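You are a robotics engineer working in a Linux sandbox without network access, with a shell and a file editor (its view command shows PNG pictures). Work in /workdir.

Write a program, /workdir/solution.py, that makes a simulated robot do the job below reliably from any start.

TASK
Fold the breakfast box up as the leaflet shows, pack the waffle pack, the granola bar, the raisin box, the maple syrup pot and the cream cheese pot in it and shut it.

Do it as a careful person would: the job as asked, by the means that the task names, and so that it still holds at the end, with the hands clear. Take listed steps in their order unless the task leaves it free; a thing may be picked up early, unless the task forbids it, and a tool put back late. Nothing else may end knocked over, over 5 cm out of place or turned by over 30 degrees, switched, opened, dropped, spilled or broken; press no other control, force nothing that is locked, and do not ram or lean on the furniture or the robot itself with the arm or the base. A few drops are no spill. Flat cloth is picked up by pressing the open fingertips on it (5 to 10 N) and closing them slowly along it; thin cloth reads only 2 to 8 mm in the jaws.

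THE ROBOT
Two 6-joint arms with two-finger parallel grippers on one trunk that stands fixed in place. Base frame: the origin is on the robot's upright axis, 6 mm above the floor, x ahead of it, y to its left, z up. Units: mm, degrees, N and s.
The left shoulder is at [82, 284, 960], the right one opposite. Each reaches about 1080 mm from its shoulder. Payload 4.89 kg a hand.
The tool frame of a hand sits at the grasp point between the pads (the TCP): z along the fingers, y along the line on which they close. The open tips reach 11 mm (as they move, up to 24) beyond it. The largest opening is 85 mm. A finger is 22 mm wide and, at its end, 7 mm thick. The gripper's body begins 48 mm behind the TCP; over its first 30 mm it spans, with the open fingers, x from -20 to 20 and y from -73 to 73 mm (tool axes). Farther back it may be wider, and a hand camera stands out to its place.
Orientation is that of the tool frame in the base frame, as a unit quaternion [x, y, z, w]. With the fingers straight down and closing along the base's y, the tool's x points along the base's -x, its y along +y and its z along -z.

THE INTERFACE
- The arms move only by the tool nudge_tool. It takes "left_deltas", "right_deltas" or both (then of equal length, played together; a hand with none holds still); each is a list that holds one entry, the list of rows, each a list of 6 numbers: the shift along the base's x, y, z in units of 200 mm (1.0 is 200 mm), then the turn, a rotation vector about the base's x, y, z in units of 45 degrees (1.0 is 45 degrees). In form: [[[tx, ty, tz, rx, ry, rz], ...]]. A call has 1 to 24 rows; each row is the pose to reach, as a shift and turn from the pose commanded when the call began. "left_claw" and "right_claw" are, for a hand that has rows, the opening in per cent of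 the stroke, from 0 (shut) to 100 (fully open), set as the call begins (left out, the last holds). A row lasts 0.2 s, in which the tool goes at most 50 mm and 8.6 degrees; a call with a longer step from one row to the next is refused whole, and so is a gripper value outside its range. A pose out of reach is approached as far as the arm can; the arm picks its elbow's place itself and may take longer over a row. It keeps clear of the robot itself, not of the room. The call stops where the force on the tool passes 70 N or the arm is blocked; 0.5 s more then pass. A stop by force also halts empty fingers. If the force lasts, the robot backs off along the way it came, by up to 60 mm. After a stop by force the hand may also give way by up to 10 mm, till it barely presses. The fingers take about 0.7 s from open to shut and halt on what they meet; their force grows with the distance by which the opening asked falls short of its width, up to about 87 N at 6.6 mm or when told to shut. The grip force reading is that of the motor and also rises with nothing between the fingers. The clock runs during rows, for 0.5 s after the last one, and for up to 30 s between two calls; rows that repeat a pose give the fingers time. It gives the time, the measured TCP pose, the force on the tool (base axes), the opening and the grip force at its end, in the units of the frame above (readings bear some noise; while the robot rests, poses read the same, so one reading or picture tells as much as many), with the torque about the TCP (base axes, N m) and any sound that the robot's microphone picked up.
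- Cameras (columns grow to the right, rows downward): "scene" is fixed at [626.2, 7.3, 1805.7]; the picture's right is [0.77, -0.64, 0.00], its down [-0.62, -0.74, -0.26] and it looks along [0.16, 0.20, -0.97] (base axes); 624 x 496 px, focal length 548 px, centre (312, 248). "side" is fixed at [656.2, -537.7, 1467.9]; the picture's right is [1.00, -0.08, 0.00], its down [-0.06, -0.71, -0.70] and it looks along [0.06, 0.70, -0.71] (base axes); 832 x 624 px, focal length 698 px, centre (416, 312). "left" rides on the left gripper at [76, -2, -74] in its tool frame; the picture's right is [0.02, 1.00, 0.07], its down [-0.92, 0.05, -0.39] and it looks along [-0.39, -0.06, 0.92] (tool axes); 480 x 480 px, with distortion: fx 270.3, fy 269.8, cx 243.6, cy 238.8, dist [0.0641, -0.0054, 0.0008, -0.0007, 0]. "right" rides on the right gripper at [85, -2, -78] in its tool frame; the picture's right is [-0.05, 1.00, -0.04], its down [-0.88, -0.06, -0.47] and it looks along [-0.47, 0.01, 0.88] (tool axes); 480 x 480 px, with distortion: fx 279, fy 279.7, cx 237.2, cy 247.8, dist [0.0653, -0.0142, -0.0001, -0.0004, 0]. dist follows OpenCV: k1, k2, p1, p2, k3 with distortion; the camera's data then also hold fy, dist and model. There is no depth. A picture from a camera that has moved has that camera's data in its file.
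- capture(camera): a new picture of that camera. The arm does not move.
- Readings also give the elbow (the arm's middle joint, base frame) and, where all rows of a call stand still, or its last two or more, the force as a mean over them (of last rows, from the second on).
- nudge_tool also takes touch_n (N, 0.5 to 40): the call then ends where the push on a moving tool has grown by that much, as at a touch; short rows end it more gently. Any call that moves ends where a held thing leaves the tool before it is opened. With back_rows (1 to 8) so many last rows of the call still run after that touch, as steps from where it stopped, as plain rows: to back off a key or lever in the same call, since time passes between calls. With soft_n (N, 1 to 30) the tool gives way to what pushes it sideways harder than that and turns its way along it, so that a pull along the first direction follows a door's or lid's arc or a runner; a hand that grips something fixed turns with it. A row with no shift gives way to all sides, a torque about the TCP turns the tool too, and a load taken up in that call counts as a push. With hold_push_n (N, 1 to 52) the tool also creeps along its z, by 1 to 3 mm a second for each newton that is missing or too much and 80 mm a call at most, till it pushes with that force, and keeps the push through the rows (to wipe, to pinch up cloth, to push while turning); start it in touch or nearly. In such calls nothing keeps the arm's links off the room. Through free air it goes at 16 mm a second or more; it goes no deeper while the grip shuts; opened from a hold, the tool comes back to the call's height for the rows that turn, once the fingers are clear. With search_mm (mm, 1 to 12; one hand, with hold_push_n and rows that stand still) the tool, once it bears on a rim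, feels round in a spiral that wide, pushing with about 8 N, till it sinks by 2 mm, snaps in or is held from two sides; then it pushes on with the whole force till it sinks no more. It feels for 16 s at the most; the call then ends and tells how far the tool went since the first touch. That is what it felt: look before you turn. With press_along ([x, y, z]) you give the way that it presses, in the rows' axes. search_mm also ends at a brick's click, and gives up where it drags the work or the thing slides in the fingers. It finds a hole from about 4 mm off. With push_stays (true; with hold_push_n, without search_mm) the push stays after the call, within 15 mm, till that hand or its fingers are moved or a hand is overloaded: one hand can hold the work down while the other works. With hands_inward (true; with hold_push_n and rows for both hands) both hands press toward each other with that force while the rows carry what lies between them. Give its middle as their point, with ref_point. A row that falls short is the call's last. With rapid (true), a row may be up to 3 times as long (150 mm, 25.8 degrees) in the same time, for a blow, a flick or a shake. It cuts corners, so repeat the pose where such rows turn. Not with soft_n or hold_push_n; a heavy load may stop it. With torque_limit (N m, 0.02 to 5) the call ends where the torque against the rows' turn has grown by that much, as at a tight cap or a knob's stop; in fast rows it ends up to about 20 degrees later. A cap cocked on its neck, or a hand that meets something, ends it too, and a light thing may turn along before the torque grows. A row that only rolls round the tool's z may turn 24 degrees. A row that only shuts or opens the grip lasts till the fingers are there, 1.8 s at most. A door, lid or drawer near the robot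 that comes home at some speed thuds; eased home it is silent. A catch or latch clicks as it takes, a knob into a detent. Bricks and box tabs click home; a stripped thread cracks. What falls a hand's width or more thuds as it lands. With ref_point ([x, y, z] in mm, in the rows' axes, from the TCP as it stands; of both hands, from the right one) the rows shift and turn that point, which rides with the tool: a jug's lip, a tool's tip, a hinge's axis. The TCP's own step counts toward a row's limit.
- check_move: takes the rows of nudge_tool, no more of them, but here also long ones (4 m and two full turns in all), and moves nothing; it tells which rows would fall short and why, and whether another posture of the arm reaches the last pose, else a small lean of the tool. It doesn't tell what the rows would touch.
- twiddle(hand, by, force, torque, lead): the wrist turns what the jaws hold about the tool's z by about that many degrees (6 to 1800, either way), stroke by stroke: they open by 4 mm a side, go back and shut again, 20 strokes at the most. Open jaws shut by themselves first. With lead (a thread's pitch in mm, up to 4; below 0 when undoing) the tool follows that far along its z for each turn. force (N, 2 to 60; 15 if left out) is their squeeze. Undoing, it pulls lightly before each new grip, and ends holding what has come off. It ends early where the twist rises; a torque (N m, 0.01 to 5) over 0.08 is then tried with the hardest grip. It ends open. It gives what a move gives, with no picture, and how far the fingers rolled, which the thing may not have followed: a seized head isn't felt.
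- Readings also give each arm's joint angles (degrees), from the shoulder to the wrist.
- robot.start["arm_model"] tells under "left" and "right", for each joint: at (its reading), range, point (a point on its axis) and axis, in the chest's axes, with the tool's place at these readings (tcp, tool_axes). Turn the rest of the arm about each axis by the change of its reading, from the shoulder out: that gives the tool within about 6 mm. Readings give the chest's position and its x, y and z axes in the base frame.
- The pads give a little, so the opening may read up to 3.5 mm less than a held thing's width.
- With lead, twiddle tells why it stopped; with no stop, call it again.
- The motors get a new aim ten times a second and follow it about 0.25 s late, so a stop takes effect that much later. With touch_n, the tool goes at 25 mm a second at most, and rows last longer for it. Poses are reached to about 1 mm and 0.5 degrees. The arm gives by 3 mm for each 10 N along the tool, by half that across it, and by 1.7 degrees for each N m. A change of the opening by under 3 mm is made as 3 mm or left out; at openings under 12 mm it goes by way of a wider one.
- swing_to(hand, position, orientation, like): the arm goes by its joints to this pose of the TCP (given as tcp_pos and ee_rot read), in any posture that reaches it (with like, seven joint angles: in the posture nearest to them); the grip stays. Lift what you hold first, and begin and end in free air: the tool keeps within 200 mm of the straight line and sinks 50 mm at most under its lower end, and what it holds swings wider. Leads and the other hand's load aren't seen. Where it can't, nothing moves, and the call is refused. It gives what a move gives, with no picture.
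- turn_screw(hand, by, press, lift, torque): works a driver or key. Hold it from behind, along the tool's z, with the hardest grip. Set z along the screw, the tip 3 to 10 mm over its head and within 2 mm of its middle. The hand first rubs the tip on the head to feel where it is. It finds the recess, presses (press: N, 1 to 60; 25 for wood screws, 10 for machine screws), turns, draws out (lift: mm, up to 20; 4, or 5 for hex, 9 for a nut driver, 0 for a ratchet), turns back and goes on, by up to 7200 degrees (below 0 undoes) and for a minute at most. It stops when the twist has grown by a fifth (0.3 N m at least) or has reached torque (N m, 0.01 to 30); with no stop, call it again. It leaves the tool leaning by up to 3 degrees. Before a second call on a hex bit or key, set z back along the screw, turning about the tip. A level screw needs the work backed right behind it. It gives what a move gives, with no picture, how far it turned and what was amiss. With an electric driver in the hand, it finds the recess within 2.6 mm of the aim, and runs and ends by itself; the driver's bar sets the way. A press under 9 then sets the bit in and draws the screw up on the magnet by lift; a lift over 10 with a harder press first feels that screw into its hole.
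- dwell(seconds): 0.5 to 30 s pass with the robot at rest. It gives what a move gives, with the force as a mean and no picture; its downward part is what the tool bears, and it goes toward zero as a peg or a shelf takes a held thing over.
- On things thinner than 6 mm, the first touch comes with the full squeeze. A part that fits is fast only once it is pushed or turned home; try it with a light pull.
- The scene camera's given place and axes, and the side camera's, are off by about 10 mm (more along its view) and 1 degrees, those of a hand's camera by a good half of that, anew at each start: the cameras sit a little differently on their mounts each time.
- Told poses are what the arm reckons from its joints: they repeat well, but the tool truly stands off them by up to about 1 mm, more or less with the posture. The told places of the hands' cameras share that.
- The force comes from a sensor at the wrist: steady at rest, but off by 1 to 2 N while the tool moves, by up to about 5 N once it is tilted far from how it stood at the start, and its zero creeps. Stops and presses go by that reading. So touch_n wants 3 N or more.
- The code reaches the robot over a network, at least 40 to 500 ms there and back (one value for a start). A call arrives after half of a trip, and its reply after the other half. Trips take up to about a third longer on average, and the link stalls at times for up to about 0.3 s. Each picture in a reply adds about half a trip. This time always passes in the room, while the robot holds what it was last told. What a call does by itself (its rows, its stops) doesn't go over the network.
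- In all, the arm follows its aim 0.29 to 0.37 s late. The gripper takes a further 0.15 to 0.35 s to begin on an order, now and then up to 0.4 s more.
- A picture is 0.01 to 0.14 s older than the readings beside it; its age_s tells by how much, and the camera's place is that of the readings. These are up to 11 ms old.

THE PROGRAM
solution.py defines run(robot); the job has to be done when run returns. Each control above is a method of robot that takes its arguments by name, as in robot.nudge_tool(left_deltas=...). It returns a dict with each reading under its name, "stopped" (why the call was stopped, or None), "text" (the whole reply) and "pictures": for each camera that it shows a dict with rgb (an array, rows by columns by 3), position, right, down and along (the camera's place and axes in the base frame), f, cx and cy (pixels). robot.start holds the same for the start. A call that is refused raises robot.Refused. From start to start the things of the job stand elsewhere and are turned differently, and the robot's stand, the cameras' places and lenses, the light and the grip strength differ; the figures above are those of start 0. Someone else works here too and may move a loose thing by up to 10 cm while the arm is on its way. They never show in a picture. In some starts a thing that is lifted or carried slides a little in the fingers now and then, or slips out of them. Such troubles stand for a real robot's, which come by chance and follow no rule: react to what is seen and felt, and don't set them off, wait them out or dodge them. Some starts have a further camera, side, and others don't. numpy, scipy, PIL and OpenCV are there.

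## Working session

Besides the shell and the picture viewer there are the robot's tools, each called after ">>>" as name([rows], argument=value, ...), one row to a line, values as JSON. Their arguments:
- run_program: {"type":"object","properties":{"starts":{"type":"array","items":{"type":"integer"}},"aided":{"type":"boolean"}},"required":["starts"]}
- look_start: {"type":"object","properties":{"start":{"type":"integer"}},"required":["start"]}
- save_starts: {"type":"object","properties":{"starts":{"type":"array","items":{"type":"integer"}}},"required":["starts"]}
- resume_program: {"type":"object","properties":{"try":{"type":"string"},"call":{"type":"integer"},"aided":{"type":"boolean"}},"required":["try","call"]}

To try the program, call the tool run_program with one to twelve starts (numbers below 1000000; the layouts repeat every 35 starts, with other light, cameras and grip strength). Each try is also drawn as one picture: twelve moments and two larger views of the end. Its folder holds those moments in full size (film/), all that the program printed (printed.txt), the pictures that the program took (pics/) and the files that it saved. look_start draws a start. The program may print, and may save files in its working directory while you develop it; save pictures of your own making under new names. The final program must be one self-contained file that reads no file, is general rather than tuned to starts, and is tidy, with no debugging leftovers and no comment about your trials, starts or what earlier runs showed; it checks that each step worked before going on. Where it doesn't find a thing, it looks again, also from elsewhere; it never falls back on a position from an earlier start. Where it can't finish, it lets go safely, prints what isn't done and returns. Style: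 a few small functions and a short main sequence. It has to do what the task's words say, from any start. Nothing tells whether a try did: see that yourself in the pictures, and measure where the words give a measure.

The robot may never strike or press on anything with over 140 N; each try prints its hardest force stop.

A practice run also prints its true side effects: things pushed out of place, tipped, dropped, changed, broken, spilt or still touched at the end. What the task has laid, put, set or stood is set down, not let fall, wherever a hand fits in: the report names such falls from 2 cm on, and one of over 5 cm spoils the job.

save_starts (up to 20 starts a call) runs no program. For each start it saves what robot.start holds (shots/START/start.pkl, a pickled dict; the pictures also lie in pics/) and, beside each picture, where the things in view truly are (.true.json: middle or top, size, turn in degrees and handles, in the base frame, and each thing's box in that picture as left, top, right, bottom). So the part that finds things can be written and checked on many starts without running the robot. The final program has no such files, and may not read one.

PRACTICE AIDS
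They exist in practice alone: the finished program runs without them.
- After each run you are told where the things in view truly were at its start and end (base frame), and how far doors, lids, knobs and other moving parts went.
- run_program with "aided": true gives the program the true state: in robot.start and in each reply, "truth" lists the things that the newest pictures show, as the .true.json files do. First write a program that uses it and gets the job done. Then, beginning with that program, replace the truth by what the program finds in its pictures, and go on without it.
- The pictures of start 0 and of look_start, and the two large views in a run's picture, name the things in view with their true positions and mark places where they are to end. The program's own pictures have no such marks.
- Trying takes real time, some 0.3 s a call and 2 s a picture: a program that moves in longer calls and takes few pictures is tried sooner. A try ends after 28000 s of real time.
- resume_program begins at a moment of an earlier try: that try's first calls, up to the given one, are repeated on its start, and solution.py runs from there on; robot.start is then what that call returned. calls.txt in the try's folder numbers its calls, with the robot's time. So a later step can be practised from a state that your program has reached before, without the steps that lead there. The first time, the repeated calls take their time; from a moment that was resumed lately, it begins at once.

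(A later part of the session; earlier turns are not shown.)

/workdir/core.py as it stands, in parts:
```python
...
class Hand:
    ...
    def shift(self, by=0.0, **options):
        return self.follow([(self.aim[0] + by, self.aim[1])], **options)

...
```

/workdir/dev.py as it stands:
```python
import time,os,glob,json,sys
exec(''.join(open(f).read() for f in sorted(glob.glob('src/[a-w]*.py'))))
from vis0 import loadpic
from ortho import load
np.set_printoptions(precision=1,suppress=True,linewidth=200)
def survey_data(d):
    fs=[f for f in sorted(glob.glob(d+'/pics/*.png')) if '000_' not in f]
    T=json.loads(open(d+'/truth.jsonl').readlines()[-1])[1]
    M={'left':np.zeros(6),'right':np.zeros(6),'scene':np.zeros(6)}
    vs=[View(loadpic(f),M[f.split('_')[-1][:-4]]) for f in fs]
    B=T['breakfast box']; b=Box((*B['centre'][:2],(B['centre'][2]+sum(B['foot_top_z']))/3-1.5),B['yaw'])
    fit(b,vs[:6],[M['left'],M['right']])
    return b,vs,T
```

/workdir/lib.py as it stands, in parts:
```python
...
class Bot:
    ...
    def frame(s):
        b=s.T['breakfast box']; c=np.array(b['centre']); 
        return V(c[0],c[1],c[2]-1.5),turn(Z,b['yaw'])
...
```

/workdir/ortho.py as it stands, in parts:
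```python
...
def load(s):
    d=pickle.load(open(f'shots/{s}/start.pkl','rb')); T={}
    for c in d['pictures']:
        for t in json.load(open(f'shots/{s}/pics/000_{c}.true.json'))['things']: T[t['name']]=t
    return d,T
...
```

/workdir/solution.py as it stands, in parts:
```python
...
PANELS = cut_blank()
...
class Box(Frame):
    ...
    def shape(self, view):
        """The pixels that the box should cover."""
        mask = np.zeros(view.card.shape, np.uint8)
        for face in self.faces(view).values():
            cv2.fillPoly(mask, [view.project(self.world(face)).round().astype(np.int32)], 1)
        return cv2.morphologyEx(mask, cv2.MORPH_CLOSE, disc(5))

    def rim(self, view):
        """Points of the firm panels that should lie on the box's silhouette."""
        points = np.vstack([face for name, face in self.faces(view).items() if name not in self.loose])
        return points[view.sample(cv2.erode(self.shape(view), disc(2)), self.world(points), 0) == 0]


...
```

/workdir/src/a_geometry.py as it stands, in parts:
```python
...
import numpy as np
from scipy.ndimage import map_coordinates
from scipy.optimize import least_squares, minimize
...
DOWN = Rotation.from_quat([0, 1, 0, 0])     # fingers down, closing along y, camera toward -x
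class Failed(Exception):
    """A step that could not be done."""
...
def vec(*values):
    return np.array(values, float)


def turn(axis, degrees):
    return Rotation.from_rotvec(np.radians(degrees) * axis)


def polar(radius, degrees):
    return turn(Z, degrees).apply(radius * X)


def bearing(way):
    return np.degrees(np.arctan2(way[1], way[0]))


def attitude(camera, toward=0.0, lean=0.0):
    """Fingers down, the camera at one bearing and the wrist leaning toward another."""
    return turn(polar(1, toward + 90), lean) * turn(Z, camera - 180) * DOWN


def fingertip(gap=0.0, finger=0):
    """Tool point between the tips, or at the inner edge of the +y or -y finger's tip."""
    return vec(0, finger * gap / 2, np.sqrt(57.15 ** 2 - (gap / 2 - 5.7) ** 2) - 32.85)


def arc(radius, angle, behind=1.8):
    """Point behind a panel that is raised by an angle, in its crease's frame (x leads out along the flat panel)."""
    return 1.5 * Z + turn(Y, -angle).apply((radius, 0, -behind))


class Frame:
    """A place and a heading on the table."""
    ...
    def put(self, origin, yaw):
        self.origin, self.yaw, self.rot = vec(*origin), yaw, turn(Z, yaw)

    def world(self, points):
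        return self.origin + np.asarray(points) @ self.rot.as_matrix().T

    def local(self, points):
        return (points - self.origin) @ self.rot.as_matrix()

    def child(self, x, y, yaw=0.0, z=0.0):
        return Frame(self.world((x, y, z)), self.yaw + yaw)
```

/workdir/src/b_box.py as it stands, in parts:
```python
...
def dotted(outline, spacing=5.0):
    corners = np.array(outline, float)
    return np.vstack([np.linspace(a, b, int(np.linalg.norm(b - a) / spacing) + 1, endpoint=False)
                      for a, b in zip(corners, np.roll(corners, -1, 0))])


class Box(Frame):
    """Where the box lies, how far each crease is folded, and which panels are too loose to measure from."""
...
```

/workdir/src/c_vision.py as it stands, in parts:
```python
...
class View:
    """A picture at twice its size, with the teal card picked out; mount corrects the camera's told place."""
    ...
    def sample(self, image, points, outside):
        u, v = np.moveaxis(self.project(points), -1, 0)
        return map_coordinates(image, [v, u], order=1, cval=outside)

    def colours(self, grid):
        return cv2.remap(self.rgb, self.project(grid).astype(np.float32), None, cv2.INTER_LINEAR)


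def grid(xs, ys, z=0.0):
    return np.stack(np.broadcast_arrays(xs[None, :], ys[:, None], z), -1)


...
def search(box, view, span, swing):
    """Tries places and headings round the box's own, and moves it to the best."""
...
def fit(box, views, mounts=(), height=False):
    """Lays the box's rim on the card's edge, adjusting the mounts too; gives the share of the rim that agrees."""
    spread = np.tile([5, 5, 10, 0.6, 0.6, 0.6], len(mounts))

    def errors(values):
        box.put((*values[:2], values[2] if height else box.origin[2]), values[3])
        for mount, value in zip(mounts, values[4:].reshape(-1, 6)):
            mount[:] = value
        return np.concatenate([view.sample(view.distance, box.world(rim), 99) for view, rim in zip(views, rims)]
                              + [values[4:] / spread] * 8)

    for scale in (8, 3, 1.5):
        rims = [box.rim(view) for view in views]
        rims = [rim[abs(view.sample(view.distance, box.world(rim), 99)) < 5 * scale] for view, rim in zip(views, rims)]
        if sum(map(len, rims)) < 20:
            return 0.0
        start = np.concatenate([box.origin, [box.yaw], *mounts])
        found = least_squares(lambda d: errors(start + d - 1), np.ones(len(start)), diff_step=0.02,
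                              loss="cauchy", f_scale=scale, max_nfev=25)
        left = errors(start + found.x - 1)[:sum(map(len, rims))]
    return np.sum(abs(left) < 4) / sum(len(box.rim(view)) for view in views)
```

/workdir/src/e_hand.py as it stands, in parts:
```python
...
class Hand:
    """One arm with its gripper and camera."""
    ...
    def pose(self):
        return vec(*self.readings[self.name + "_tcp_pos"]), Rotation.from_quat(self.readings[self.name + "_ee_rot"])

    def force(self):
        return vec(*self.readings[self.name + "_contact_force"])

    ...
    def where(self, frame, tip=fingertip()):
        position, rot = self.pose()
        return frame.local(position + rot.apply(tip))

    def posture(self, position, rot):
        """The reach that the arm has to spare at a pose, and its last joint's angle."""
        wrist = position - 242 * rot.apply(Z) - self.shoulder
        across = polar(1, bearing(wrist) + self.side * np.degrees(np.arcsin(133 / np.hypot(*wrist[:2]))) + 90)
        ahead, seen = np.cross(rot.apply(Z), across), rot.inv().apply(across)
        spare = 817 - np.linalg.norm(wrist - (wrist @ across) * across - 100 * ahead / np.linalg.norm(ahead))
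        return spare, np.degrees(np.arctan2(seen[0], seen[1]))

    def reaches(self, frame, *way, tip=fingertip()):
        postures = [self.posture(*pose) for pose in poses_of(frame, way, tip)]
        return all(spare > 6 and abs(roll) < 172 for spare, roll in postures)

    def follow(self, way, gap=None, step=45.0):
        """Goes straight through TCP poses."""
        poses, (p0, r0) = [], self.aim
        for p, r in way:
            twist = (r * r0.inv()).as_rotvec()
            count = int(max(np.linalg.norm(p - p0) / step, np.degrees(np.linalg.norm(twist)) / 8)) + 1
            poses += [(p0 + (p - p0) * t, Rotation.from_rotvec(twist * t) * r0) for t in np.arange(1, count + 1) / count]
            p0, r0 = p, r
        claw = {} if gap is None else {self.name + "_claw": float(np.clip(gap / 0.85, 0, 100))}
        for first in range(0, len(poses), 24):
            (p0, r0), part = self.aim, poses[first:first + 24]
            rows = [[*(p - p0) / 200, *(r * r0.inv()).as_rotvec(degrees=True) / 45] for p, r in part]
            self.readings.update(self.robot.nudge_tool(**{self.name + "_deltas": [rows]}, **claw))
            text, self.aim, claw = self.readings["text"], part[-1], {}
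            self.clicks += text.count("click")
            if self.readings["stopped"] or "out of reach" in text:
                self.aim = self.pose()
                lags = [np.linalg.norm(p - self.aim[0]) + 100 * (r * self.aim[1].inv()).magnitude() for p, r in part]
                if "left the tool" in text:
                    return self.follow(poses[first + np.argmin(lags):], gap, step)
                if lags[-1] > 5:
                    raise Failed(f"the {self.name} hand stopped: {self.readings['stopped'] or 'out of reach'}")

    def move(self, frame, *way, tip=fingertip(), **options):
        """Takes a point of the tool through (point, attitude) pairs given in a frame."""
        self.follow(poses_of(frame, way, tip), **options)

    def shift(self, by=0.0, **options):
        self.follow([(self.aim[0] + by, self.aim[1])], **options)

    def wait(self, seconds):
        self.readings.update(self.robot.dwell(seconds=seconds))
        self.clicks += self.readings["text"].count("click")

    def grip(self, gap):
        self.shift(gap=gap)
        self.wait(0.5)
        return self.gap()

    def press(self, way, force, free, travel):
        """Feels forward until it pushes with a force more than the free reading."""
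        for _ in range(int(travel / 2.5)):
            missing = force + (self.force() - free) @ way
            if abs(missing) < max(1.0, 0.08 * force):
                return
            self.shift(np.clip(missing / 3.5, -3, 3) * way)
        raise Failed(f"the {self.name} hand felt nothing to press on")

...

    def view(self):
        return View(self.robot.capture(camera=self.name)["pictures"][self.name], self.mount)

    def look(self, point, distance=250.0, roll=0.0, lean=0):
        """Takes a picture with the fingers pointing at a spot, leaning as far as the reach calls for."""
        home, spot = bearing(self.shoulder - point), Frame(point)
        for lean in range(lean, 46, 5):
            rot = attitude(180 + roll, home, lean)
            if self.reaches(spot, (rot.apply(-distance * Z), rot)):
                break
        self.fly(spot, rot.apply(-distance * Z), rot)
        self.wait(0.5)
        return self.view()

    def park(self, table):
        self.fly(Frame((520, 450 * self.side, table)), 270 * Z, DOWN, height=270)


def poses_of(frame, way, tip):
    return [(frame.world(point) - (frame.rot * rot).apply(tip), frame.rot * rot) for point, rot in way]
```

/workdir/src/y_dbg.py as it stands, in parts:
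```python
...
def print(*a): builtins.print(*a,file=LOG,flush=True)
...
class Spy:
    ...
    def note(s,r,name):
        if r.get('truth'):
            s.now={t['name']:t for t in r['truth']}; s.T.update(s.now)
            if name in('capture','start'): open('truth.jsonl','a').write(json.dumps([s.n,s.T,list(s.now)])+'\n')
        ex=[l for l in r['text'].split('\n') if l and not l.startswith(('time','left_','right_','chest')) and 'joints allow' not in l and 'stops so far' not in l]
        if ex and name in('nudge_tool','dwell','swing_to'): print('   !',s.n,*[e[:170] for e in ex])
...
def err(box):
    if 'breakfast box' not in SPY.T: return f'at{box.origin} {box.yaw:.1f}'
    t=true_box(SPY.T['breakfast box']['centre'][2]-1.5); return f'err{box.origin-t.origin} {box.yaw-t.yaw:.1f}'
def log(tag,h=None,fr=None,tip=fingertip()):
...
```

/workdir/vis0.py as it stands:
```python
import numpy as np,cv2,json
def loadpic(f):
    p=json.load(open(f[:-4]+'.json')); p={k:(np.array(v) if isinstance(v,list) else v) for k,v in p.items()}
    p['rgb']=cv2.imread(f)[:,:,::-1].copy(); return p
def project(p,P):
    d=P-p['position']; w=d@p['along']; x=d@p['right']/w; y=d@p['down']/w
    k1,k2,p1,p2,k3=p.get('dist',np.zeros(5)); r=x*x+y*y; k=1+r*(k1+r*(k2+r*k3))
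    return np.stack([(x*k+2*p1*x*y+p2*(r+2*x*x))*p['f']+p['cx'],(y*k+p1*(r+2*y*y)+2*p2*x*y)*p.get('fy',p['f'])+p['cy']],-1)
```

View /workdir/start0/pics/000_scene.png

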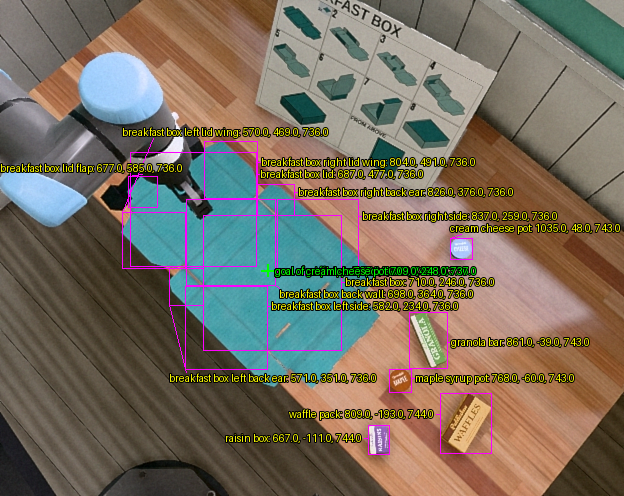

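```bash
cd /workdir && cat m.py ortho.py | head -50; ls shots/0 shots/0/pics runs/031_start2/pics; python3 m.py v/a.png 4 0.45 $(for s in 2 8 14 21 33 1003 1007 1010; do echo shots/$s/pics/*scene.png; done)
```

```text
import sys,cv2,numpy as np
# m.py out cols scale files...
out,cols,sc=sys.argv[1],int(sys.argv[2]),float(sys.argv[3])
ims=[]
for f in sys.argv[4:]:
    im=cv2.imread(f); im=cv2.resize(im,None,fx=sc,fy=sc,interpolation=cv2.INTER_CUBIC if sc>1 else cv2.INTER_AREA)
    cv2.putText(im,'/'.join(f.split('/')[-3::2]),(4,14),0,.45,(0,255,255),1); ims.append(im)
H=max(i.shape[0] for i in ims);W=max(i.shape[1] for i in ims)
ims=[cv2.copyMakeBorder(i,0,H-i.shape[0],0,W-i.shape[1],0) for i in ims]
while len(ims)%cols: ims.append(np.zeros_like(ims[0]))
cv2.imwrite(out,np.vstack([np.hstack(ims[i:i+cols]) for i in range(0,len(ims),cols)]))
import pickle,cv2,numpy as np,json,os
def load(s):
    d=pickle.load(open(f'shots/{s}/start.pkl','rb')); T={}
    for c in d['pictures']:
        for t in json.load(open(f'shots/{s}/pics/000_{c}.true.json'))['things']: T[t['name']]=t
    return d,T
if __name__=='__main__':
  ims=[]
  for s in range(35):
    d,T=load(s); p=d['pictures']['scene']; z=T['breakfast box']['centre'][2]
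    xs=np.arange(1250,450,-4.);ys=np.arange(750,-550,-4.)
    P=np.stack(list(np.meshgrid(xs,ys,indexing='ij'))+[np.full((len(xs),len(ys)),z)],-1)-p['position']
    w=P@p['along'];u=P@p['right']/w*p['f']+p['cx'];v=P@p['down']/w*p['f']+p['cy']
    im=cv2.remap(p['rgb'][:,:,::-1],u.astype('f'),v.astype('f'),1)
    for y0 in (420,-420): cv2.circle(im,(int((750-y0)/4),int((1250-60)/4)),225,(255,255,255),1)
    cv2.putText(im,str(s),(5,20),0,.7,(0,255,255),2); ims.append(im)
  ims.append(ims[0]*0)
  cv2.imwrite('v/a.png',np.vstack([np.hstack(ims[i:i+6]) for i in range(0,36,6)]))
  for s in (0,35,70,2,37,72,107,14,49,84,33,68,103,1001,1002,1003,1004,1005,1006,1007,1008,1009,1010,1011):
    d,T=load(s); print(s,s%35,list(d['pictures']),T['breakfast box']['centre'],T['breakfast box']['yaw'],T['breakfast box']['size'],T['waffle pack']['centre'],T['waffle pack']['size'])
runs/031_start2/pics:
000_left.json
000_left.png
000_right.json
000_right.png
000_scene.json
000_scene.png
000_side.json
000_side.png
005_left.json
005_left.png
009_left.json
009_left.png
012_left.json
012_left.png
018_right.json
018_right.png
022_right.json
022_right.png
025_right.json
025_right.png
030_right.json
030_right.png
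033_right.json
033_right.png
037_right.json
037_right.png
040_right.json
040_right.png
044_right.json
044_right.png
047_right.json
047_right.png
051_right.json
051_right.png
055_right.json
055_right.png
058_right.json
058_right.png
061_scene.json
061_scene.png

shots/0:
pics
start.pkl

shots/0/pics:
000_left.json
000_left.png
000_left.true.json
000_right.json
000_right.png
000_right.true.json
000_scene.json
000_scene.png
000_scene.true.json
000_side.json
000_side.png
000_side.true.json
```

View /workdir/v/a.png

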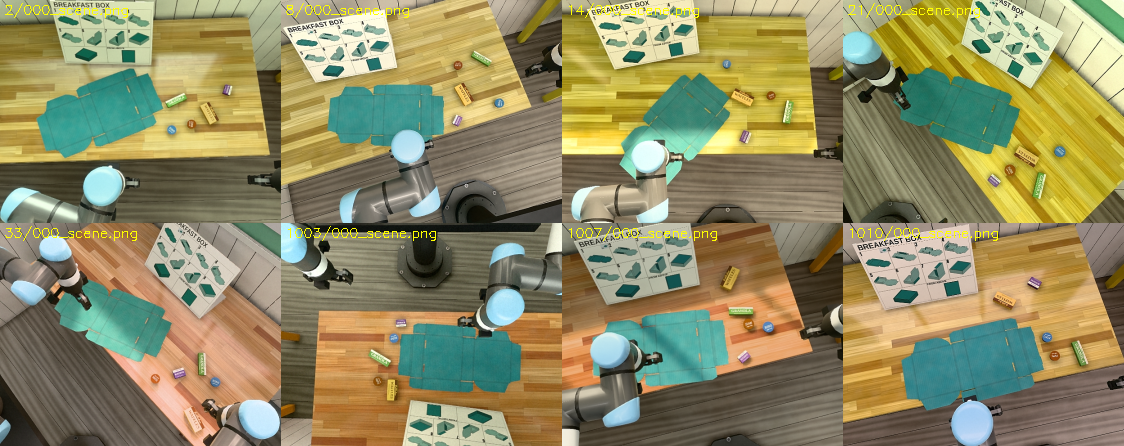

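```bash
cd /workdir && python3 - <<'E'
s=open('src/c_vision.py').read()
s+='''def find_edge(box, views):
    """The table's near edge, as a frame whose x leads onto the table."""
    woods = [np.where(view.card, np.nan, np.log(np.maximum(view.rgb @ vec(2, 0, -1), 20))) for view in views]
    xs, found = np.arange(-350, -20, 2.0), []
    for yaw in np.arange(-15, 15, 0.5):
        points = Frame(box.origin, yaw).world(grid(xs, np.arange(-500, 400, 10.0)))
        seen = np.vstack([view.sample(wood, points, np.nan) for view, wood in zip(views, woods)])
        steps = np.nansum(np.clip(seen[:, 4:] - seen[:, :-4], -0.6, 0.6), 0)
        found.append((steps.max(), yaw, xs[steps.argmax() + 2]))
    _, yaw, x = max(found)
    return Frame(box.origin, yaw).child(x, 0)


'''
open('src/c_vision.py','w').write(s)
E
cat > t8.py <<'E'
from dev import *
import pickle
out={}
for s in sorted(map(int,os.listdir('shots')),key=lambda s:(s%35,s)):
    d,T=load(s); B=T['breakfast box']; m=np.zeros(6); v=View(d['pictures']['scene'],m)
    z=(B['centre'][2]+sum(B['foot_top_z']))/3-1.5
    b=Box((790,170,z),16); search(b,v,260,60); fit(b,[v]); t=time.time(); e=find_edge(b,[v]); t=time.time()-t
    tb=Frame((*B['centre'][:2],z),B['yaw']); e=tb.child(*b.local(e.origin)[:2],e.yaw-b.yaw)
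    out.setdefault(s%35,(tb.origin,tb.yaw,e.origin,e.yaw,T))
    print(f'{s}:{e.local(tb.origin)[0]:.0f}/{e.yaw:.1f}',end=' ')
pickle.dump(out,open('layouts.pkl','wb')); print(t)
for d in sorted(glob.glob('runs/031*')):
    b,vs,T=survey_data(d); e=find_edge(b,vs[:6]); print(d,e.local(b.origin),e.yaw)
E
python3 t8.py
```

```text
0:134/5.8 35:136/6.1 70:138/6.0 1:188/5.8 2:250/2.9 37:254/3.4 72:246/2.8 107:246/3.2 3:228/-7.0 4:154/0.9 5:156/-4.9 6:186/3.0 7:194/4.2 8:164/3.9 9:206/-5.4 10:148/3.1 11:190/2.1 12:154/-2.1 13:170/-3.2 14:176/0.1 49:174/0.0 84:180/0.3 15:146/0.1 16:220/-1.8 17:162/-6.8 18:202/4.1 19:256/1.4 20:150/3.8 21:176/4.2 1001:178/3.7 22:174/4.1 1002:182/3.3 23:220/-1.0 1003:214/-0.8 24:210/-2.4 1004:216/-3.3 25:132/6.0 1005:134/6.2 26:150/-6.5 1006:158/-6.3 27:156/2.9 1007:156/1.8 28:246/2.5 1008:242/2.3 29:144/2.2 1009:148/3.1 30:126/-3.9 1010:296/-3.7 31:190/-5.7 1011:188/-5.6 32:150/-6.8 33:164/1.0 68:160/1.1 103:160/1.0 34:194/3.7 0.08300232887268066
runs/031_start15 [142.   0.   0.] 0.5
runs/031_start2 [246.  -0.   0.] 3.0
runs/031_start21 [178.   0.   0.] 4.0
runs/031_start25 [132.   0.   0.] 6.5
runs/031_start33 [160.   0.   0.] 0.0
runs/031_start5 [156.  -0.   0.] -5.0
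```

```bash
cd /workdir && python3 - <<'E'
s=open('src/c_vision.py').read()
s=s.replace('''        steps = np.nansum(np.clip(seen[:, 4:] - seen[:, :-4], -0.6, 0.6), 0)
        found.append((steps.max(), yaw, xs[steps.argmax() + 2]))
''','''        steps = np.nansum(np.clip(correlate1d(seen, np.repeat([-0.1, 0.1], 10)), -1, 1), 0)
        found.append((steps.max(), yaw, xs[steps.argmax()]))
''')
open('src/c_vision.py','w').write(s)
s=open('src/a_geometry.py').read()
s=s.replace('import map_coordinates','import correlate1d, map_coordinates')
open('src/a_geometry.py','w').write(s)
E
python3 t8.py
```

```text
0:132/6.3 35:142/7.1 70:136/6.0 1:188/5.8 2:248/2.9 37:254/3.4 72:252/3.3 107:246/3.2 3:144/-3.5 4:150/-0.1 5:156/-4.9 6:186/3.5 7:196/4.7 8:160/3.4 9:208/-4.9 10:150/3.6 11:188/1.6 12:156/-1.6 13:166/-3.7 14:176/0.6 49:176/1.0 84:184/1.3 15:144/0.1 16:218/-1.8 17:164/-6.3 18:202/4.1 19:256/1.4 20:142/2.8 21:180/4.7 1001:182/4.7 22:174/4.6 1002:182/4.3 23:220/-0.5 1003:214/-0.8 24:210/-2.4 1004:216/-2.8 25:132/6.0 1005:132/6.2 26:148/-6.5 1006:156/-6.3 27:156/2.9 1007:154/2.3 28:244/2.0 1008:240/2.3 29:144/2.7 1009:148/3.6 30:126/-3.9 1010:128/-3.7 31:192/-5.2 1011:210/-1.1 32:152/-6.3 33:166/1.0 68:158/1.1 103:158/1.0 34:194/3.7 0.11707353591918945
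runs/031_start15 [140.   0.   0.] 0.5
runs/031_start2 [246.   0.   0.] 3.5
runs/031_start21 [176.  -0.   0.] 4.0
runs/031_start25 [132.   0.   0.] 6.5
runs/031_start33 [158.   0.   0.] 0.0
runs/031_start5 [156.  -0.   0.] -5.0
```

```bash
cd /workdir && cat > t9.py <<'E'
from dev import *
ims=[]
for s in (3,1010,1011,35):
    d,T=load(s); B=T['breakfast box']; v=View(d['pictures']['scene'])
    p=Frame(B['centre']).world(grid(np.arange(-350,0,3.),np.arange(-500,400,3.)))
    c=v.colours(p); w=np.log(np.maximum(c@vec(2,0,-1),20)); w2=np.clip((c@vec(1,0,-1))*2,0,255)
    ims+=[c[...,::-1],np.dstack([(w-3)*80]*3),np.dstack([w2]*3)]
cv2.imwrite('v/a.png',np.hstack(ims))
E
python3 t9.py
```

```text
[ WARN:0@0.469] global loadsave.cpp:1063 imwrite_ Unsupported depth image for selected encoder is fallbacked to CV_8U.
```

View /workdir/v/a.png

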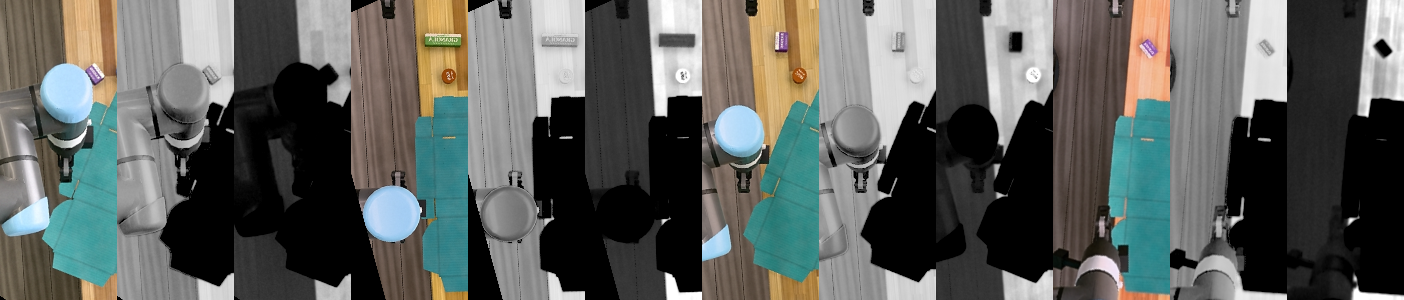

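```bash
cd /workdir && python3 - <<'E'
s=open('src/c_vision.py').read()
s=s.replace('np.log(np.maximum(view.rgb @ vec(2, 0, -1), 20))','view.rgb @ vec(1, 0, -0.8)')
s=s.replace('np.repeat([-0.1, 0.1], 10)), -1, 1)','np.repeat([-0.2, 0.2], 5)), -80, 80)')
open('src/c_vision.py','w').write(s)
E
python3 t8.py
```

```text
0:130/5.8 35:134/6.1 70:132/5.5 1:188/5.8 2:246/2.9 37:250/3.4 72:248/2.8 107:244/2.7 3:144/-3.5 4:154/0.9 5:156/-4.9 6:186/3.0 7:192/4.2 8:160/3.4 9:204/-5.4 10:144/3.1 11:190/2.1 12:154/-1.6 13:168/-3.2 14:176/0.6 49:180/2.0 84:176/0.3 15:144/0.1 16:220/-1.8 17:162/-6.3 18:200/4.1 19:254/1.4 20:148/3.8 21:176/4.2 1001:178/4.2 22:172/4.1 1002:180/3.3 23:220/-0.5 1003:214/-0.3 24:208/-2.9 1004:214/-3.3 25:130/6.0 1005:132/6.2 26:150/-6.5 1006:156/-6.3 27:154/2.4 1007:154/2.3 28:244/2.0 1008:240/2.3 29:140/2.2 1009:146/2.6 30:124/-3.9 1010:128/-3.7 31:190/-5.7 1011:188/-5.6 32:150/-6.3 33:164/1.0 68:158/1.1 103:160/1.0 34:192/3.7 0.07517480850219727
runs/031_start15 [140.   0.   0.] 0.5
runs/031_start2 [246.   0.   0.] 3.5
runs/031_start21 [176.  -0.   0.] 4.0
runs/031_start25 [134.  -0.   0.] 6.5
runs/031_start33 [160.  -0.   0.] 0.5
runs/031_start5 [156.  -0.   0.] -5.0
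```

```bash
cd /workdir && cat > t10.py <<'E'
from dev import *
import pickle
LY=pickle.load(open('layouts.pkl','rb'))
rd={f'{h}_{k}':v for h in('left','right') for k,v in(('tcp_pos',(0,0,0)),('ee_rot',(0,1,0,0)))}
L,R=Hand(None,'left',rd),Hand(None,'right',rd)
def sp(h,fr,*way,tip=fingertip()):
    p=[h.posture(*q) for q in poses_of(fr,way,tip)]; return f'{min(a for a,b in p):4.0f}' + ('*' if max(abs(b) for a,b in p)>172 else ' ')
def outl(T):
    P=[]
    for n in FOOD:
        if n in T:
            t=T[n]; P.append(Frame(t['centre'],t.get('yaw',0)).world(np.insert(dotted(vec((1,1),(1,-1),(-1,-1),(-1,1))*vec(*t['size'][:2])/2),2,0,1)))
    return np.vstack(P)
def gap(fr,P,hx,fy):
    x,y,_=fr.local(P).T; return np.maximum(abs(x)-hx,-fy-y).min()
def gap1(fr,P): return min(gap(fr,P,102,204),gap(fr,P,155,150))
def between(a,b,n=12): return [Frame(a.origin+(b.origin-a.origin)*t,a.yaw+(b.yaw-a.yaw)*t) for t in np.linspace(0,1,n)]
if __name__=='__main__':
  for s,(o,yaw,eo,eyaw,T) in LY.items():
    P=outl(T); b=Frame(o,yaw); e=Frame(eo,eyaw); g0=gap1(b,P)
    for y in np.arange(100,450,10)-eo[1]:
        G=e.child(62,y); mid=b.child(0,30)
        if min(gap1(f,P) for f in between(mid,G))>10: break
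    ear=lambda h,s,e:[sp(h,Frame((0,0,0)),*[(G.child(101.5*s,88.2*e,90*e+s*e*a).world((33,0,36)),attitude(G.yaw+90*e+s*e*a+c)) for a in range(0,150,7)]) for c in (0,180)]
    best=lambda l:min(l,key=lambda v:'*' in v)
    y2=y
    while gap(e.child(62,y2-10),P,105,95)>15 and e.child(62,y2).origin[1]>0: y2-=10
    H=e.child(62,y2)
    print(f'{s:2d} {o[0]:.0f},{o[1]:3.0f},{yaw:3.0f} g{g0:3.0f} scoop',sp(R,b.child(-101.5,-50,180),((60,0,0),attitude(90,0,3)),(arc(42,160),attitude(90,0,25)),tip=fingertip(85,1)),'grip',sp(R,mid,((-101.5,-50,25),attitude(-90))),
      f'| {G.origin[0]:.0f},{G.origin[1]:3.0f} R rf',best(ear(R,1,-1)),'lf',best(ear(R,-1,-1)),'L rf',best(ear(L,1,-1)),f'| {H.origin[1]:3.0f}',sp(R,H,((0,195,0),attitude(180,-110,25))),f'{gap(H.child(55,0),P,105,95):.0f}')
E
python3 t10.py
```

```text
 0 710,246,  6 g 42 scoop  122  grip   83  | 649,177 R rf   54  lf  188  L rf  138  |  77  120  22
 1 752,206, 10 g 27 scoop  124  grip   87  | 629,166 R rf   74  lf  208  L rf  150  |  57  148  16
 2 877,189, 23 g 17 scoop   38  grip    8  | 694,173 R rf   24  lf  157  L rf   98  |  73   90  24
 3 751,134, 22 g 24 scoop  174  grip  141  | 668,116 R rf   89  lf  213  L rf   99  |  16  146  20
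 4 781,296,-11 g 38 scoop   18  grip  -23  | 689,271 R rf  -32  lf   88  L rf  142  | 171   19  22
 5 775, 98, 20 g 53 scoop  176  grip  144  | 680, 95 R rf   93  lf  218  L rf   78  |  -5  150  44
 6 760,257, 21 g 49 scoop   85  grip   51  | 641,153 R rf   79  lf  209  L rf  136  |  -6  182  -31
 7 782,181, -1 g 29 scoop  112  grip   73  | 654,145 R rf   72  lf  206  L rf  119  |  35  145  3
 8 723,328,-14 g 38 scoop   25  grip  -14  | 625,324 R rf  -25  lf   89  L rf  219  | 224   18  24
 9 794,174,  6 g 30 scoop  113  grip   75  | 649,154 R rf   86  lf  201  L rf  137  |  45  138  15
10 739,231, -3 g 53 scoop  105  grip   66  | 660,173 R rf   52  lf  182  L rf  129  |  74  113  24
11 780,290,-12 g 26 scoop   22  grip  -18  | 655,202 R rf   38  lf  164  L rf  146  |  -8  171  -28
12 741,254, 12 g  5 scoop   99  grip   62  | 649,248 R rf   20  lf  133  L rf  177  | 148   61  24
13 767,100, 19 g 33 scoop  182  grip  151  | 661, 97 R rf  107  lf  234  L rf   96  |  -3  164  46
14 757,261, 49 g -2 scoop   69  grip   49  | 643,241 R rf   25  lf  143  L rf  176  | 131   80  17
15 812,216, -7 g 50 scoop   60  grip   21  | 730,140 R rf   19  lf  152  L rf   53  |  40   84  21
16 823,205,-15 g 32 scoop   50  grip   10  | 664,188 R rf   47  lf  167  L rf  136  |  88   97  20
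17 798, 22,  4 g -2 scoop  200  grip  165  | 705, 93 R rf   77  lf  202  L rf   59  |  -7  131  70
18 801,209, 37 g 41 scoop   79  grip   54  | 658,274 R rf  -16  lf  107  L rf  169  | 145   60  22
19 832,230, 17 g 37 scoop   49  grip   15  | 640,211 R rf   44  lf  166  L rf  164  | 112   97  21
20 762,245, -3 g 16 scoop   79  grip   39  | 677,224 R rf    3  lf  132  L rf  133  | 124   64  17
21 816,185, 34 g 35 scoop   84  grip   57  | 706,125 R rf   39  lf  178  L rf   62  |  25  115  8
22 772,312,  9 g -6 scoop   33  grip   -6  | 652,444 R rf -136  lf  -27  L rf  216  | 265  -34  17
23 789, 93, -4 g  3 scoop  162  grip  122  | 631,149 R rf   93  lf  217  L rf  144  |  39  157  24
24 811,129, 22 g 32 scoop  128  grip   97  | 663, 97 R rf  104  lf  231  L rf   93  |  -3  163  23
25 719,160,  2 g 30 scoop  176  grip  136  | 653,137 R rf   74  lf  212  L rf  114  |  37  146  20
26 784,157,-15 g -1 scoop  112  grip   73  | 694,143 R rf   59  lf  177  L rf   95  |  44  106  22
27 742,171, -5 g 26 scoop  145  grip  104  | 650,163 R rf   66  lf  195  L rf  132  |  53  135  17
28 844,219, -8 g 62 scoop   34  grip   -5  | 664,172 R rf   52  lf  181  L rf  127  |  72  111  21
29 735,181,  9 g 25 scoop  154  grip  116  | 658,162 R rf   61  lf  190  L rf  125  |  52  130  16
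30 738,159, -2 g 19 scoop  159  grip  119  | 676,156 R rf   61  lf  181  L rf  113  |  56  112  20
31 771, 91, 21 g 10 scoop  183  grip  153  | 643, 94 R rf  128  lf  249  L rf  112  |  -6  178  28
32 770,272, 19 g122 scoop   67  grip   33  | 668,154 R rf   73  lf  188  L rf  123  |  45  124  17
33 753,340, 23 g 62 scoop   30  grip   -5  | 652,291 R rf  -17  lf   98  L rf  185  | 181   35  18
34 779,137,-14 g 15 scoop  131  grip   91  | 651,104 R rf   99  lf  236  L rf  102  |  -6  176  15
```

```bash
cd /workdir
python3 - <<'E'
s=open('src/e_hand.py').read()
a=s.index('    def follow('); b=s.index('    def move(')
s=s[:a]+'''    def note(self, reply):
        self.readings.update(reply)
        self.clicks += reply["text"].count("click")
        return reply["text"]

    def follow(self, way, gap=None, step=45.0, **feel):
        """Goes straight through TCP poses; tells whether it got there rather than ending at a touch."""
        poses, (p0, r0) = [], self.aim
        for p, r in way:
            twist = (r * r0.inv()).as_rotvec()
            count = int(max(np.linalg.norm(p - p0) / step, np.degrees(np.linalg.norm(twist)) / 8)) + 1
            poses += [(p0 + (p - p0) * t, Rotation.from_rotvec(twist * t) * r0) for t in np.arange(1, count + 1) / count]
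            p0, r0 = p, r
        claw = {} if gap is None else {self.name + "_claw": float(np.clip(gap / 0.85, 0, 100))}
        for first in range(0, len(poses), 24):
            (p0, r0), part = self.aim, poses[first:first + 24]
            rows = [[*(p - p0) / 200, *(r * r0.inv()).as_rotvec(degrees=True) / 45] for p, r in part]
            text = self.note(self.robot.nudge_tool(**{self.name + "_deltas": [rows]}, **claw, **feel))
            self.aim, claw = part[-1], {}
            if self.readings["stopped"] or "out of reach" in text:
                self.aim = self.pose()
                lags = [np.linalg.norm(p - self.aim[0]) + 100 * (r * self.aim[1].inv()).magnitude() for p, r in part]
                if "left the tool" in text:
                    return self.follow(poses[first + np.argmin(lags):], gap, step, **feel)
                if feel:
                    return False
                if lags[-1] > 5:
                    raise Failed(f"the {self.name} hand stopped: {self.readings['stopped'] or 'out of reach'}")
        return True

'''+s[b:]
s=s.replace('''        self.follow(poses_of(frame, way, tip), **options)''','''        return self.follow(poses_of(frame, way, tip), **options)''')
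s=s.replace('''        self.follow([(self.aim[0] + by, self.aim[1])], **options)''','''        return self.follow([(self.aim[0] + by, self.aim[1])], **options)''')
s=s.replace('''        self.readings.update(self.robot.dwell(seconds=seconds))
        self.clicks += self.readings["text"].count("click")
''','''        self.note(self.robot.dwell(seconds=seconds))
''')
a=s.index('    def press('); b=s.index('    def view(')
s=s[:a]+'''    def press(self, frame, rot, force=40.0, above=10):
        """Comes down on a spot with shut fingers and stays there, pushing straight down."""
        self.fly(frame, above * Z, rot, gap=0)
        free = self.force()
        while (self.force() - free)[2] < 5:
            if self.where(frame)[2] < -above:
                raise Failed(f"the {self.name} hand felt nothing to press on")
            self.shift(-4 * Z)
        for share in (0.6, 1, 1):
            self.shift((self.force() - free - share * force * Z) / (4, 4, 2.5), step=5)

    def rise(self, by=25.0, **options):
        """Goes straight up, off whatever it was pressing on."""
        self.follow([(self.pose()[0] + height * Z, self.aim[1]) for height in (1, 1, 6, by)], step=15, **options)
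        self.wait(0.5)
        self.aim = self.pose()

    def fly(self, frame, point, rot, tip=fingertip(), height=100.0, **options):
        """Goes up, across and down to a point, turning the way that the wrist allows."""
        (p0, r0), (p1, r1) = self.aim, *poses_of(frame, [(point, rot)], tip)
        over0, over1 = (vec(*p[:2], max(p[2], frame.origin[2] + height + 24)) for p in (p0, p1))
        yaw = 2 * bearing((r1 * r0.inv()).as_quat()[::-1])
        yaw += 360 * round((self.posture(p0, r0)[1] - self.posture(p1, r1)[1] - yaw) / 360)
        tilt, across = (r1 * (turn(Z, yaw) * r0).inv()).as_rotvec(), []
        for t in np.linspace(0, 1, 5):
            p, r = over0 + (over1 - over0) * t, Rotation.from_rotvec(tilt * t) * turn(Z, yaw * t) * r0
            across.append((p + polar(1.2 * max(5 - self.posture(p, r)[0], 0), bearing(self.shoulder - p)), r))
        self.follow(across + [(p1, r1)], **options)

'''+s[b:]
s=s.replace('''        self.fly(spot, rot.apply(-distance * Z), rot)
''','''        self.fly(spot, rot.apply(-distance * Z), rot, gap=85)
''')
s=s.replace('''    def park(self, table):
        self.fly(Frame((520, 450 * self.side, table)), 270 * Z, DOWN, height=270)
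''','''    def park(self):
        spot = Frame((520, 450 * self.side, 1010))
        if np.linalg.norm(self.where(spot)) > 10:
            self.rise()
            self.fly(spot, 0 * Z, DOWN, height=0)
''')
s=s.replace('''    def reaches(self, frame, *way, tip=fingertip()):''','''    def reaches(self, frame, *way, tip=fingertip(), margin=6):''').replace('spare > 6 and','spare > margin and')
open('src/e_hand.py','w').write(s)

s=open('src/c_vision.py').read()
s=s.replace('''    return np.sum(abs(left) < 4) / sum(len(box.rim(view)) for view in views)
''','''    return np.sum(abs(left) < 4) / sum(np.sum(view.sample(view.card, box.world(box.rim(view)), 9) < 9) + 1 for view in views)


def folded_by(box, view, name, angles=range(0, 120, 5)):
    """The angle of a crease that explains the picture best."""
    def mismatch(angle):
        box.angles[name] = angle
        covered = box.shape(view) > 0
        return int(view.bare[covered].sum()) - int(view.card[covered].sum())

    expected = box.angles[name]
    seen, box.angles[name] = min(angles, key=mismatch), expected
    return seen
''')
s=s.replace('def find_edge(box, views):','def find_edge(inside, views):').replace('''"""The table's near edge, as a frame whose x leads onto the table."""''','''"""The table's edge behind a frame that lies on it, as a frame whose x leads onto the table."""''')
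s=s.replace('for yaw in np.arange(-15, 15, 0.5):','for yaw in inside.yaw + np.arange(-15, 15, 0.5):').replace('points = Frame(box.origin, yaw).world(grid(xs','points = Frame(inside.origin, yaw).world(grid(xs').replace('return Frame(box.origin, yaw).child(x, 0)','return Frame(inside.origin, yaw).child(x, 0)')
open('src/c_vision.py','w').write(s)

s=open('src/a_geometry.py').read()
s=s.rstrip('\n')+'''

    def toward(self, goal, steps=20):
        return [Frame(origin, yaw) for origin, yaw
                in zip(np.linspace(self.origin, goal.origin, steps), np.linspace(self.yaw, goal.yaw, steps))]


'''
open('src/a_geometry.py','w').write(s)
E
cat > src/f_find.py <<'E'
# ---------------------------------------------------------------- finding the box

def overview(left, right):
    """The scene camera's picture, with the arms out of the way."""
    left.park()
    right.park()
    return View(left.robot.capture(camera="scene")["pictures"]["scene"])


def survey(left, right):
    """Finds the blank, feels the table's height and learns from the blank how the hands' cameras sit."""
    for _ in range(3):
        box, scene, views = Box((800, 150, 740), 15), overview(left, right), []
        search(box, scene, 280, 70)
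        fit(box, [scene])
        left.press(box, attitude(180, 90, 25), above=25)
        box.put(box.origin + (left.where(box)[2] - 3.3) * Z, box.yaw)
        left.rise()
        for hand, y, roll in ((left, 80, 0), (right, 0, 30)):
            views += [hand.look(box.world((0, y, 0)) - 50 * abs(way) * X, 260, roll + 90 * way, 0 if way else 25)
                      for way in (-1, 0, 1)]
            hand.park()
        search(box, views[1], 140, 30)
        share = fit(box, views, [left.mount, right.mount])
        log(f'survey {share:.2f} {err(box)}')  #D
        if share > 0.7:
            scene = overview(left, right)
            scene.mount = np.zeros(6)
            fit(box, views + [scene], [scene.mount])
            return box, find_edge(Frame(box.origin), views + [scene])
    raise Failed("the blank was not found")


def locate(hand, box, x=0, y=0, distance=200):
    """Looks at a part of the box, in other ways too if need be, and corrects where the box is thought to lie."""
    known = box.origin, box.yaw
    for farther, roll in ((0, 0), (50, 40), (50, -40)):
        view = hand.look(box.world((x, y, 0)), distance + farther, roll, 15)
        for span in (0, 120):
            search(box, view, span, span / 5)
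            share = fit(box, [view])
            log(f'locate {hand.name[0]} {share:.2f} {err(box)}')  #D
            if share > 0.5:
                return view
            box.put(*known)
    raise Failed("the box was lost from sight")


E
cat > src/g_fold.py <<'E'
# ---------------------------------------------------------------- folding

def scoop(hand, crease, width, finger, push=12):
    """Rubs a flat panel's edge upward with the inside of a finger, so that a finger fits under it afterwards."""
    def felt(angle):
        return crease.rot.inv().apply(hand.force() - free) @ turn(Y, -angle).apply(X)

    tip, rot = fingertip(85, finger), attitude(90 * finger, 0, 3)
    hand.fly(crease, (width + 7, 0, 8), rot, tip=tip, gap=85, height=80)
    free = hand.force()
    hand.move(crease, ((width + 7, 0, -4), rot), tip=tip, step=6)
    level = hand.where(crease, tip)[2]
    log('down', hand, crease, tip)  #D
    level = level - 1.2 if level > -2.5 else 0.5        # beyond the table's edge nothing bears the finger
    for radius in np.arange(width + 1, width - 14, -2.0):
        hand.move(crease, ((radius, 0, level), rot), tip=tip, step=3)
        if felt(0) > push / 2:
            break
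    radius += (felt(0) - push) / 4
    hand.move(crease, ((radius, 0, level), rot), tip=tip)
    log('push', hand, crease, tip)  #D
    for angle in range(0, 36, 6):
        radius += np.clip((felt(angle) - push) / 4, -1, 1)
        hand.move(crease, (arc(radius, angle + 6), rot), tip=tip, step=2)
    hand.move(crease, ((width + 10, 0, 30), rot), tip=tip)
    log('off')  #D


def bend(hand, crease, width, finger, angle):
    """Pushes a lifted panel over from beneath and holds it there while its crease sets."""
    def at(a):
        return arc(width - np.interp(a, [5, 45, 70], [3, 7, 11]), a), attitude(90 * finger, 0, np.interp(a, [50, 120], [15, 25]))

    tip, asked = fingertip(85, finger), angle
    hand.move(crease, ((width + 10, 0, 1), at(0)[1]), *map(at, np.linspace(1, angle, 20)), tip=tip)
    for _ in range(4):
        x, _, z = hand.where(crease, tip)
        asked = min(asked + angle - bearing((x, z - 1.5)), angle + 16)
        hand.move(crease, at(asked), tip=tip)
        hand.wait(2)
    log('dwell', hand, crease, tip)  #D
    hand.move(crease, *map(at, np.linspace(angle, 55, 5)), (at(55)[0] + 50 * Z, at(55)[1]), tip=tip)


def fold_panel(hand, box, name, along, finger, angle):
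    """Stands a flat panel up; the card springs back to three fifths of the angle."""
    _, (x, y, outward), outline = PANELS[name]
    width, spot = np.max((outline - vec(x, y)) @ polar(1, outward)[:2]), (x, y + 70 * hand.side)
    box.loose |= {other for other in PANELS if name in (other, PANELS[other][0])}
    locate(hand, box, *spot)
    box.angles[name] = 0.6 * angle
    for attempt in range(3):
        crease = box.crease(name).child(0, along + 8 * finger * attempt)
        scoop(hand, crease, width, finger, 12 + 3 * attempt)
        bend(hand, crease, width, finger, angle)
        seen = folded_by(box, locate(hand, box, *spot), name)
        log(f'{name} seen {seen}')  #D
        if seen > 40:
            return
    raise Failed(f"the {name} would not fold")


def drag(hand, box, goal, x, y, rot):
    """Takes the box by a standing wall and slides it to another place."""
    for _ in range(3):
        locate(hand, box)
        hand.fly(box, (x, y, 25), rot, gap=45, height=80)
        held = hand.grip(0) > 1
        if held:
            hand.follow([poses_of(frame, [((x, y, 25), rot)], fingertip())[0] for frame in box.toward(goal)])
            box.put(goal.origin, goal.yaw)
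        log('drag', hand, box)  #D
        hand.grip(40)
        hand.rise(60)
        if held:
            return
    raise Failed("the box could not be taken by its wall")


def ear_way(name, camera, *angles):
    """Grips on an upright ear as it swings in, in the box's frame."""
    x, y, outward = PANELS[name][1]
    headings = outward + np.sign(x * y) * vec(*angles)
    return [(vec(x, y, 36) + polar(33, heading), attitude(heading + camera)) for heading in headings]


def fold_ear(hand, box, name):
    swing = np.linspace(0, 147, 22)
    camera = 180 if hand.reaches(box, *ear_way(name, 180, *swing), margin=-50) else 0
    hand.fly(box, *ear_way(name, camera, -12)[0], gap=50, height=80)
    hand.move(box, *ear_way(name, camera, 0), gap=0)
    hand.wait(0.5)
    hand.move(box, *ear_way(name, camera, *swing))
    hand.wait(7)
    log(f'{name} {camera}', hand, box)  #D
    if hand.gap() < 1:
        raise Failed(f"the {name} was not in the fingers")
    hand.move(box, *ear_way(name, camera, *np.linspace(147, 88, 9)))
    hand.grip(25)
    hand.rise(45)
    box.angles[name] = 90
    log('rel')  #D


def roll_front(hand, box):
    """Lifts the front wall where it overhangs the table and rolls its inner wall over the ears."""
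    crease, under = box.crease("front wall"), attitude(-90, -50, 45)
    corner, middle = crease.child(0, -88), crease.child(0, -25)
    hand.fly(corner, arc(90, 0, 25) - 47 * Y, under, gap=0)
    hand.move(corner, *[(arc(90, a, 25 - a / 4), under) for a in np.linspace(0, 75, 12)])
    log('75', hand, box)  #D
    hand.move(corner, (arc(100, 30, 25), under))
    hand.move(middle, ((115, 0, 45), attitude(-90, 0, 25)))
    log('behind', hand, box)  #D
    hand.move(middle, *[(arc(88, a, 6), attitude(-90, 0, 31 - a / 5)) for a in np.linspace(30, 90, 10)])
    roll = [(arc(35, a, np.interp(a, [90, 180], [6, 3])) + (-1, 0, 53), attitude(-90, 0, max(0, (180 - a) / 7)))
            for a in range(95, 231, 5)]
    hand.move(middle, *roll)
    hand.wait(7)
    log('rolled', hand, box)  #D
    hand.move(middle, *roll[:-14:-4], ((-25, 0, 100), attitude(-90)))
    log('rel')  #D


def lock_front(hand, holder, box):
    """Straddles the doubled wall, stands it up, pinches it and presses its tabs into their slots."""
    def astride(angle, inward, radius):
        return arc(radius, angle, -inward), attitude(-90, 0, 90 - angle)

    middle, tip = box.crease("front wall").child(0, -25), fingertip(44)
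    hand.move(middle, astride(53, 16, 80), tip=tip, gap=44)
    hand.move(middle, astride(53, 16, 62), astride(60, 16, 48), astride(75, 20, 45), astride(90, 20, 42),
              astride(90, 20, 28), tip=tip, step=5)
    log('astride', hand, box, tip)  #D
    holder.park()
    for gap, inward, radius in ((36, 16, 20), (30, 13, 9), (0, 3.4, 10)):
        hand.move(middle, astride(90, inward, radius), tip=fingertip(gap), gap=gap, step=3)
    hand.wait(2)
    log('pinch', hand, box)  #D
    thickness = hand.gap()
    hand.grip(40)
    hand.rise(65)
    hand.press(middle.child(-6, 0, z=55), attitude(-90), 25)
    hand.wait(2)
    log(f'top {hand.clicks}', hand, box)  #D
    hand.rise()
    if not 5 < thickness < 12 or hand.clicks + holder.clicks < 2:
        raise Failed("the front wall's tabs did not click home")
    box.angles.update({"front wall": 90, "wall top": 75, "inner wall": 105})
    box.loose -= {"left side", "right side"}


def folding_place(right, edge):
    """Where the front wall overhangs the table and the right hand still reaches the farthest ear."""
    way = ear_way("right front ear", 0, *range(0, 150, 20))
    for y in range(300, -500, -10):
        place = edge.child(62, y)
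        if min(right.posture(*pose)[0] for pose in poses_of(place, way, fingertip())) > 20:
            return place
    raise Failed("the table is out of reach")


def fold_tray(left, right, box, place):
    """Sides, ears and front wall; one hand holds the base down while the other folds."""
    locate(left, box, 0, 70)
    left.press(box.child(50, -15), attitude(180, 90, 25))
    fold_panel(right, box, "left side", 50, 1, 150)
    left.park()
    drag(right, box, place, -101.5, -45, attitude(-90, -90, 20))
    locate(right, box)
    right.press(box.child(-25, 0), attitude(180, -100, 25))
    fold_panel(left, box, "right side", 30, 1, 150)
    fold_ear(left, box, "right back ear")
    fold_ear(left, box, "left back ear")
    right.park()
    locate(left, box, 0, 70)
    left.press(box.child(-10, 25), attitude(180, 100, 25))
    locate(right, box, 0, -90)
    fold_ear(right, box, "right front ear")
    fold_ear(right, box, "left front ear")
    right.park()
    left.rise()
    left.press(box.child(15, 25), attitude(180, 95, 22))
    locate(right, box, 0, -90)
    roll_front(right, box)
    lock_front(right, left, box)
    drag(right, box, box.child(53, -55), 0, -88, attitude(180))


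def fold_lid(left, right, box):
    """Stands the wings and the flap up while the lid lies on the table."""
    locate(right, box, 0, 70)
    right.press(box.child(0, 195), attitude(180, -110, 28))
    fold_panel(left, box, "right wing", 0, 1, 158)
    fold_panel(left, box, "left wing", 0, -1, 158)
    fold_panel(left, box, "flap", 0, 1, 120)
    left.park()
    right.rise()


E
cat > bd <<'E'
#!/bin/bash
# bd main.py : dev build
cd /workdir; cat src/[a-w]*.py src/y_dbg.py $1 > solution.py; python3 -c "import ast;ast.parse(open('solution.py').read())"
E
chmod +x bd
cat > g5.py <<'E'
def run(robot):
    robot=Spy(robot); rd=dict(robot.start); L,R=Hand(robot,'left',rd),Hand(robot,'right',rd)
    box,edge=survey(L,R); place=folding_place(R,edge); print(edge.origin,edge.yaw,place.origin)
    fold_tray(L,R,box,place); fold_lid(L,R,box); locate(R,box)
E
./bd g5.py
```

```text
(no output)
```

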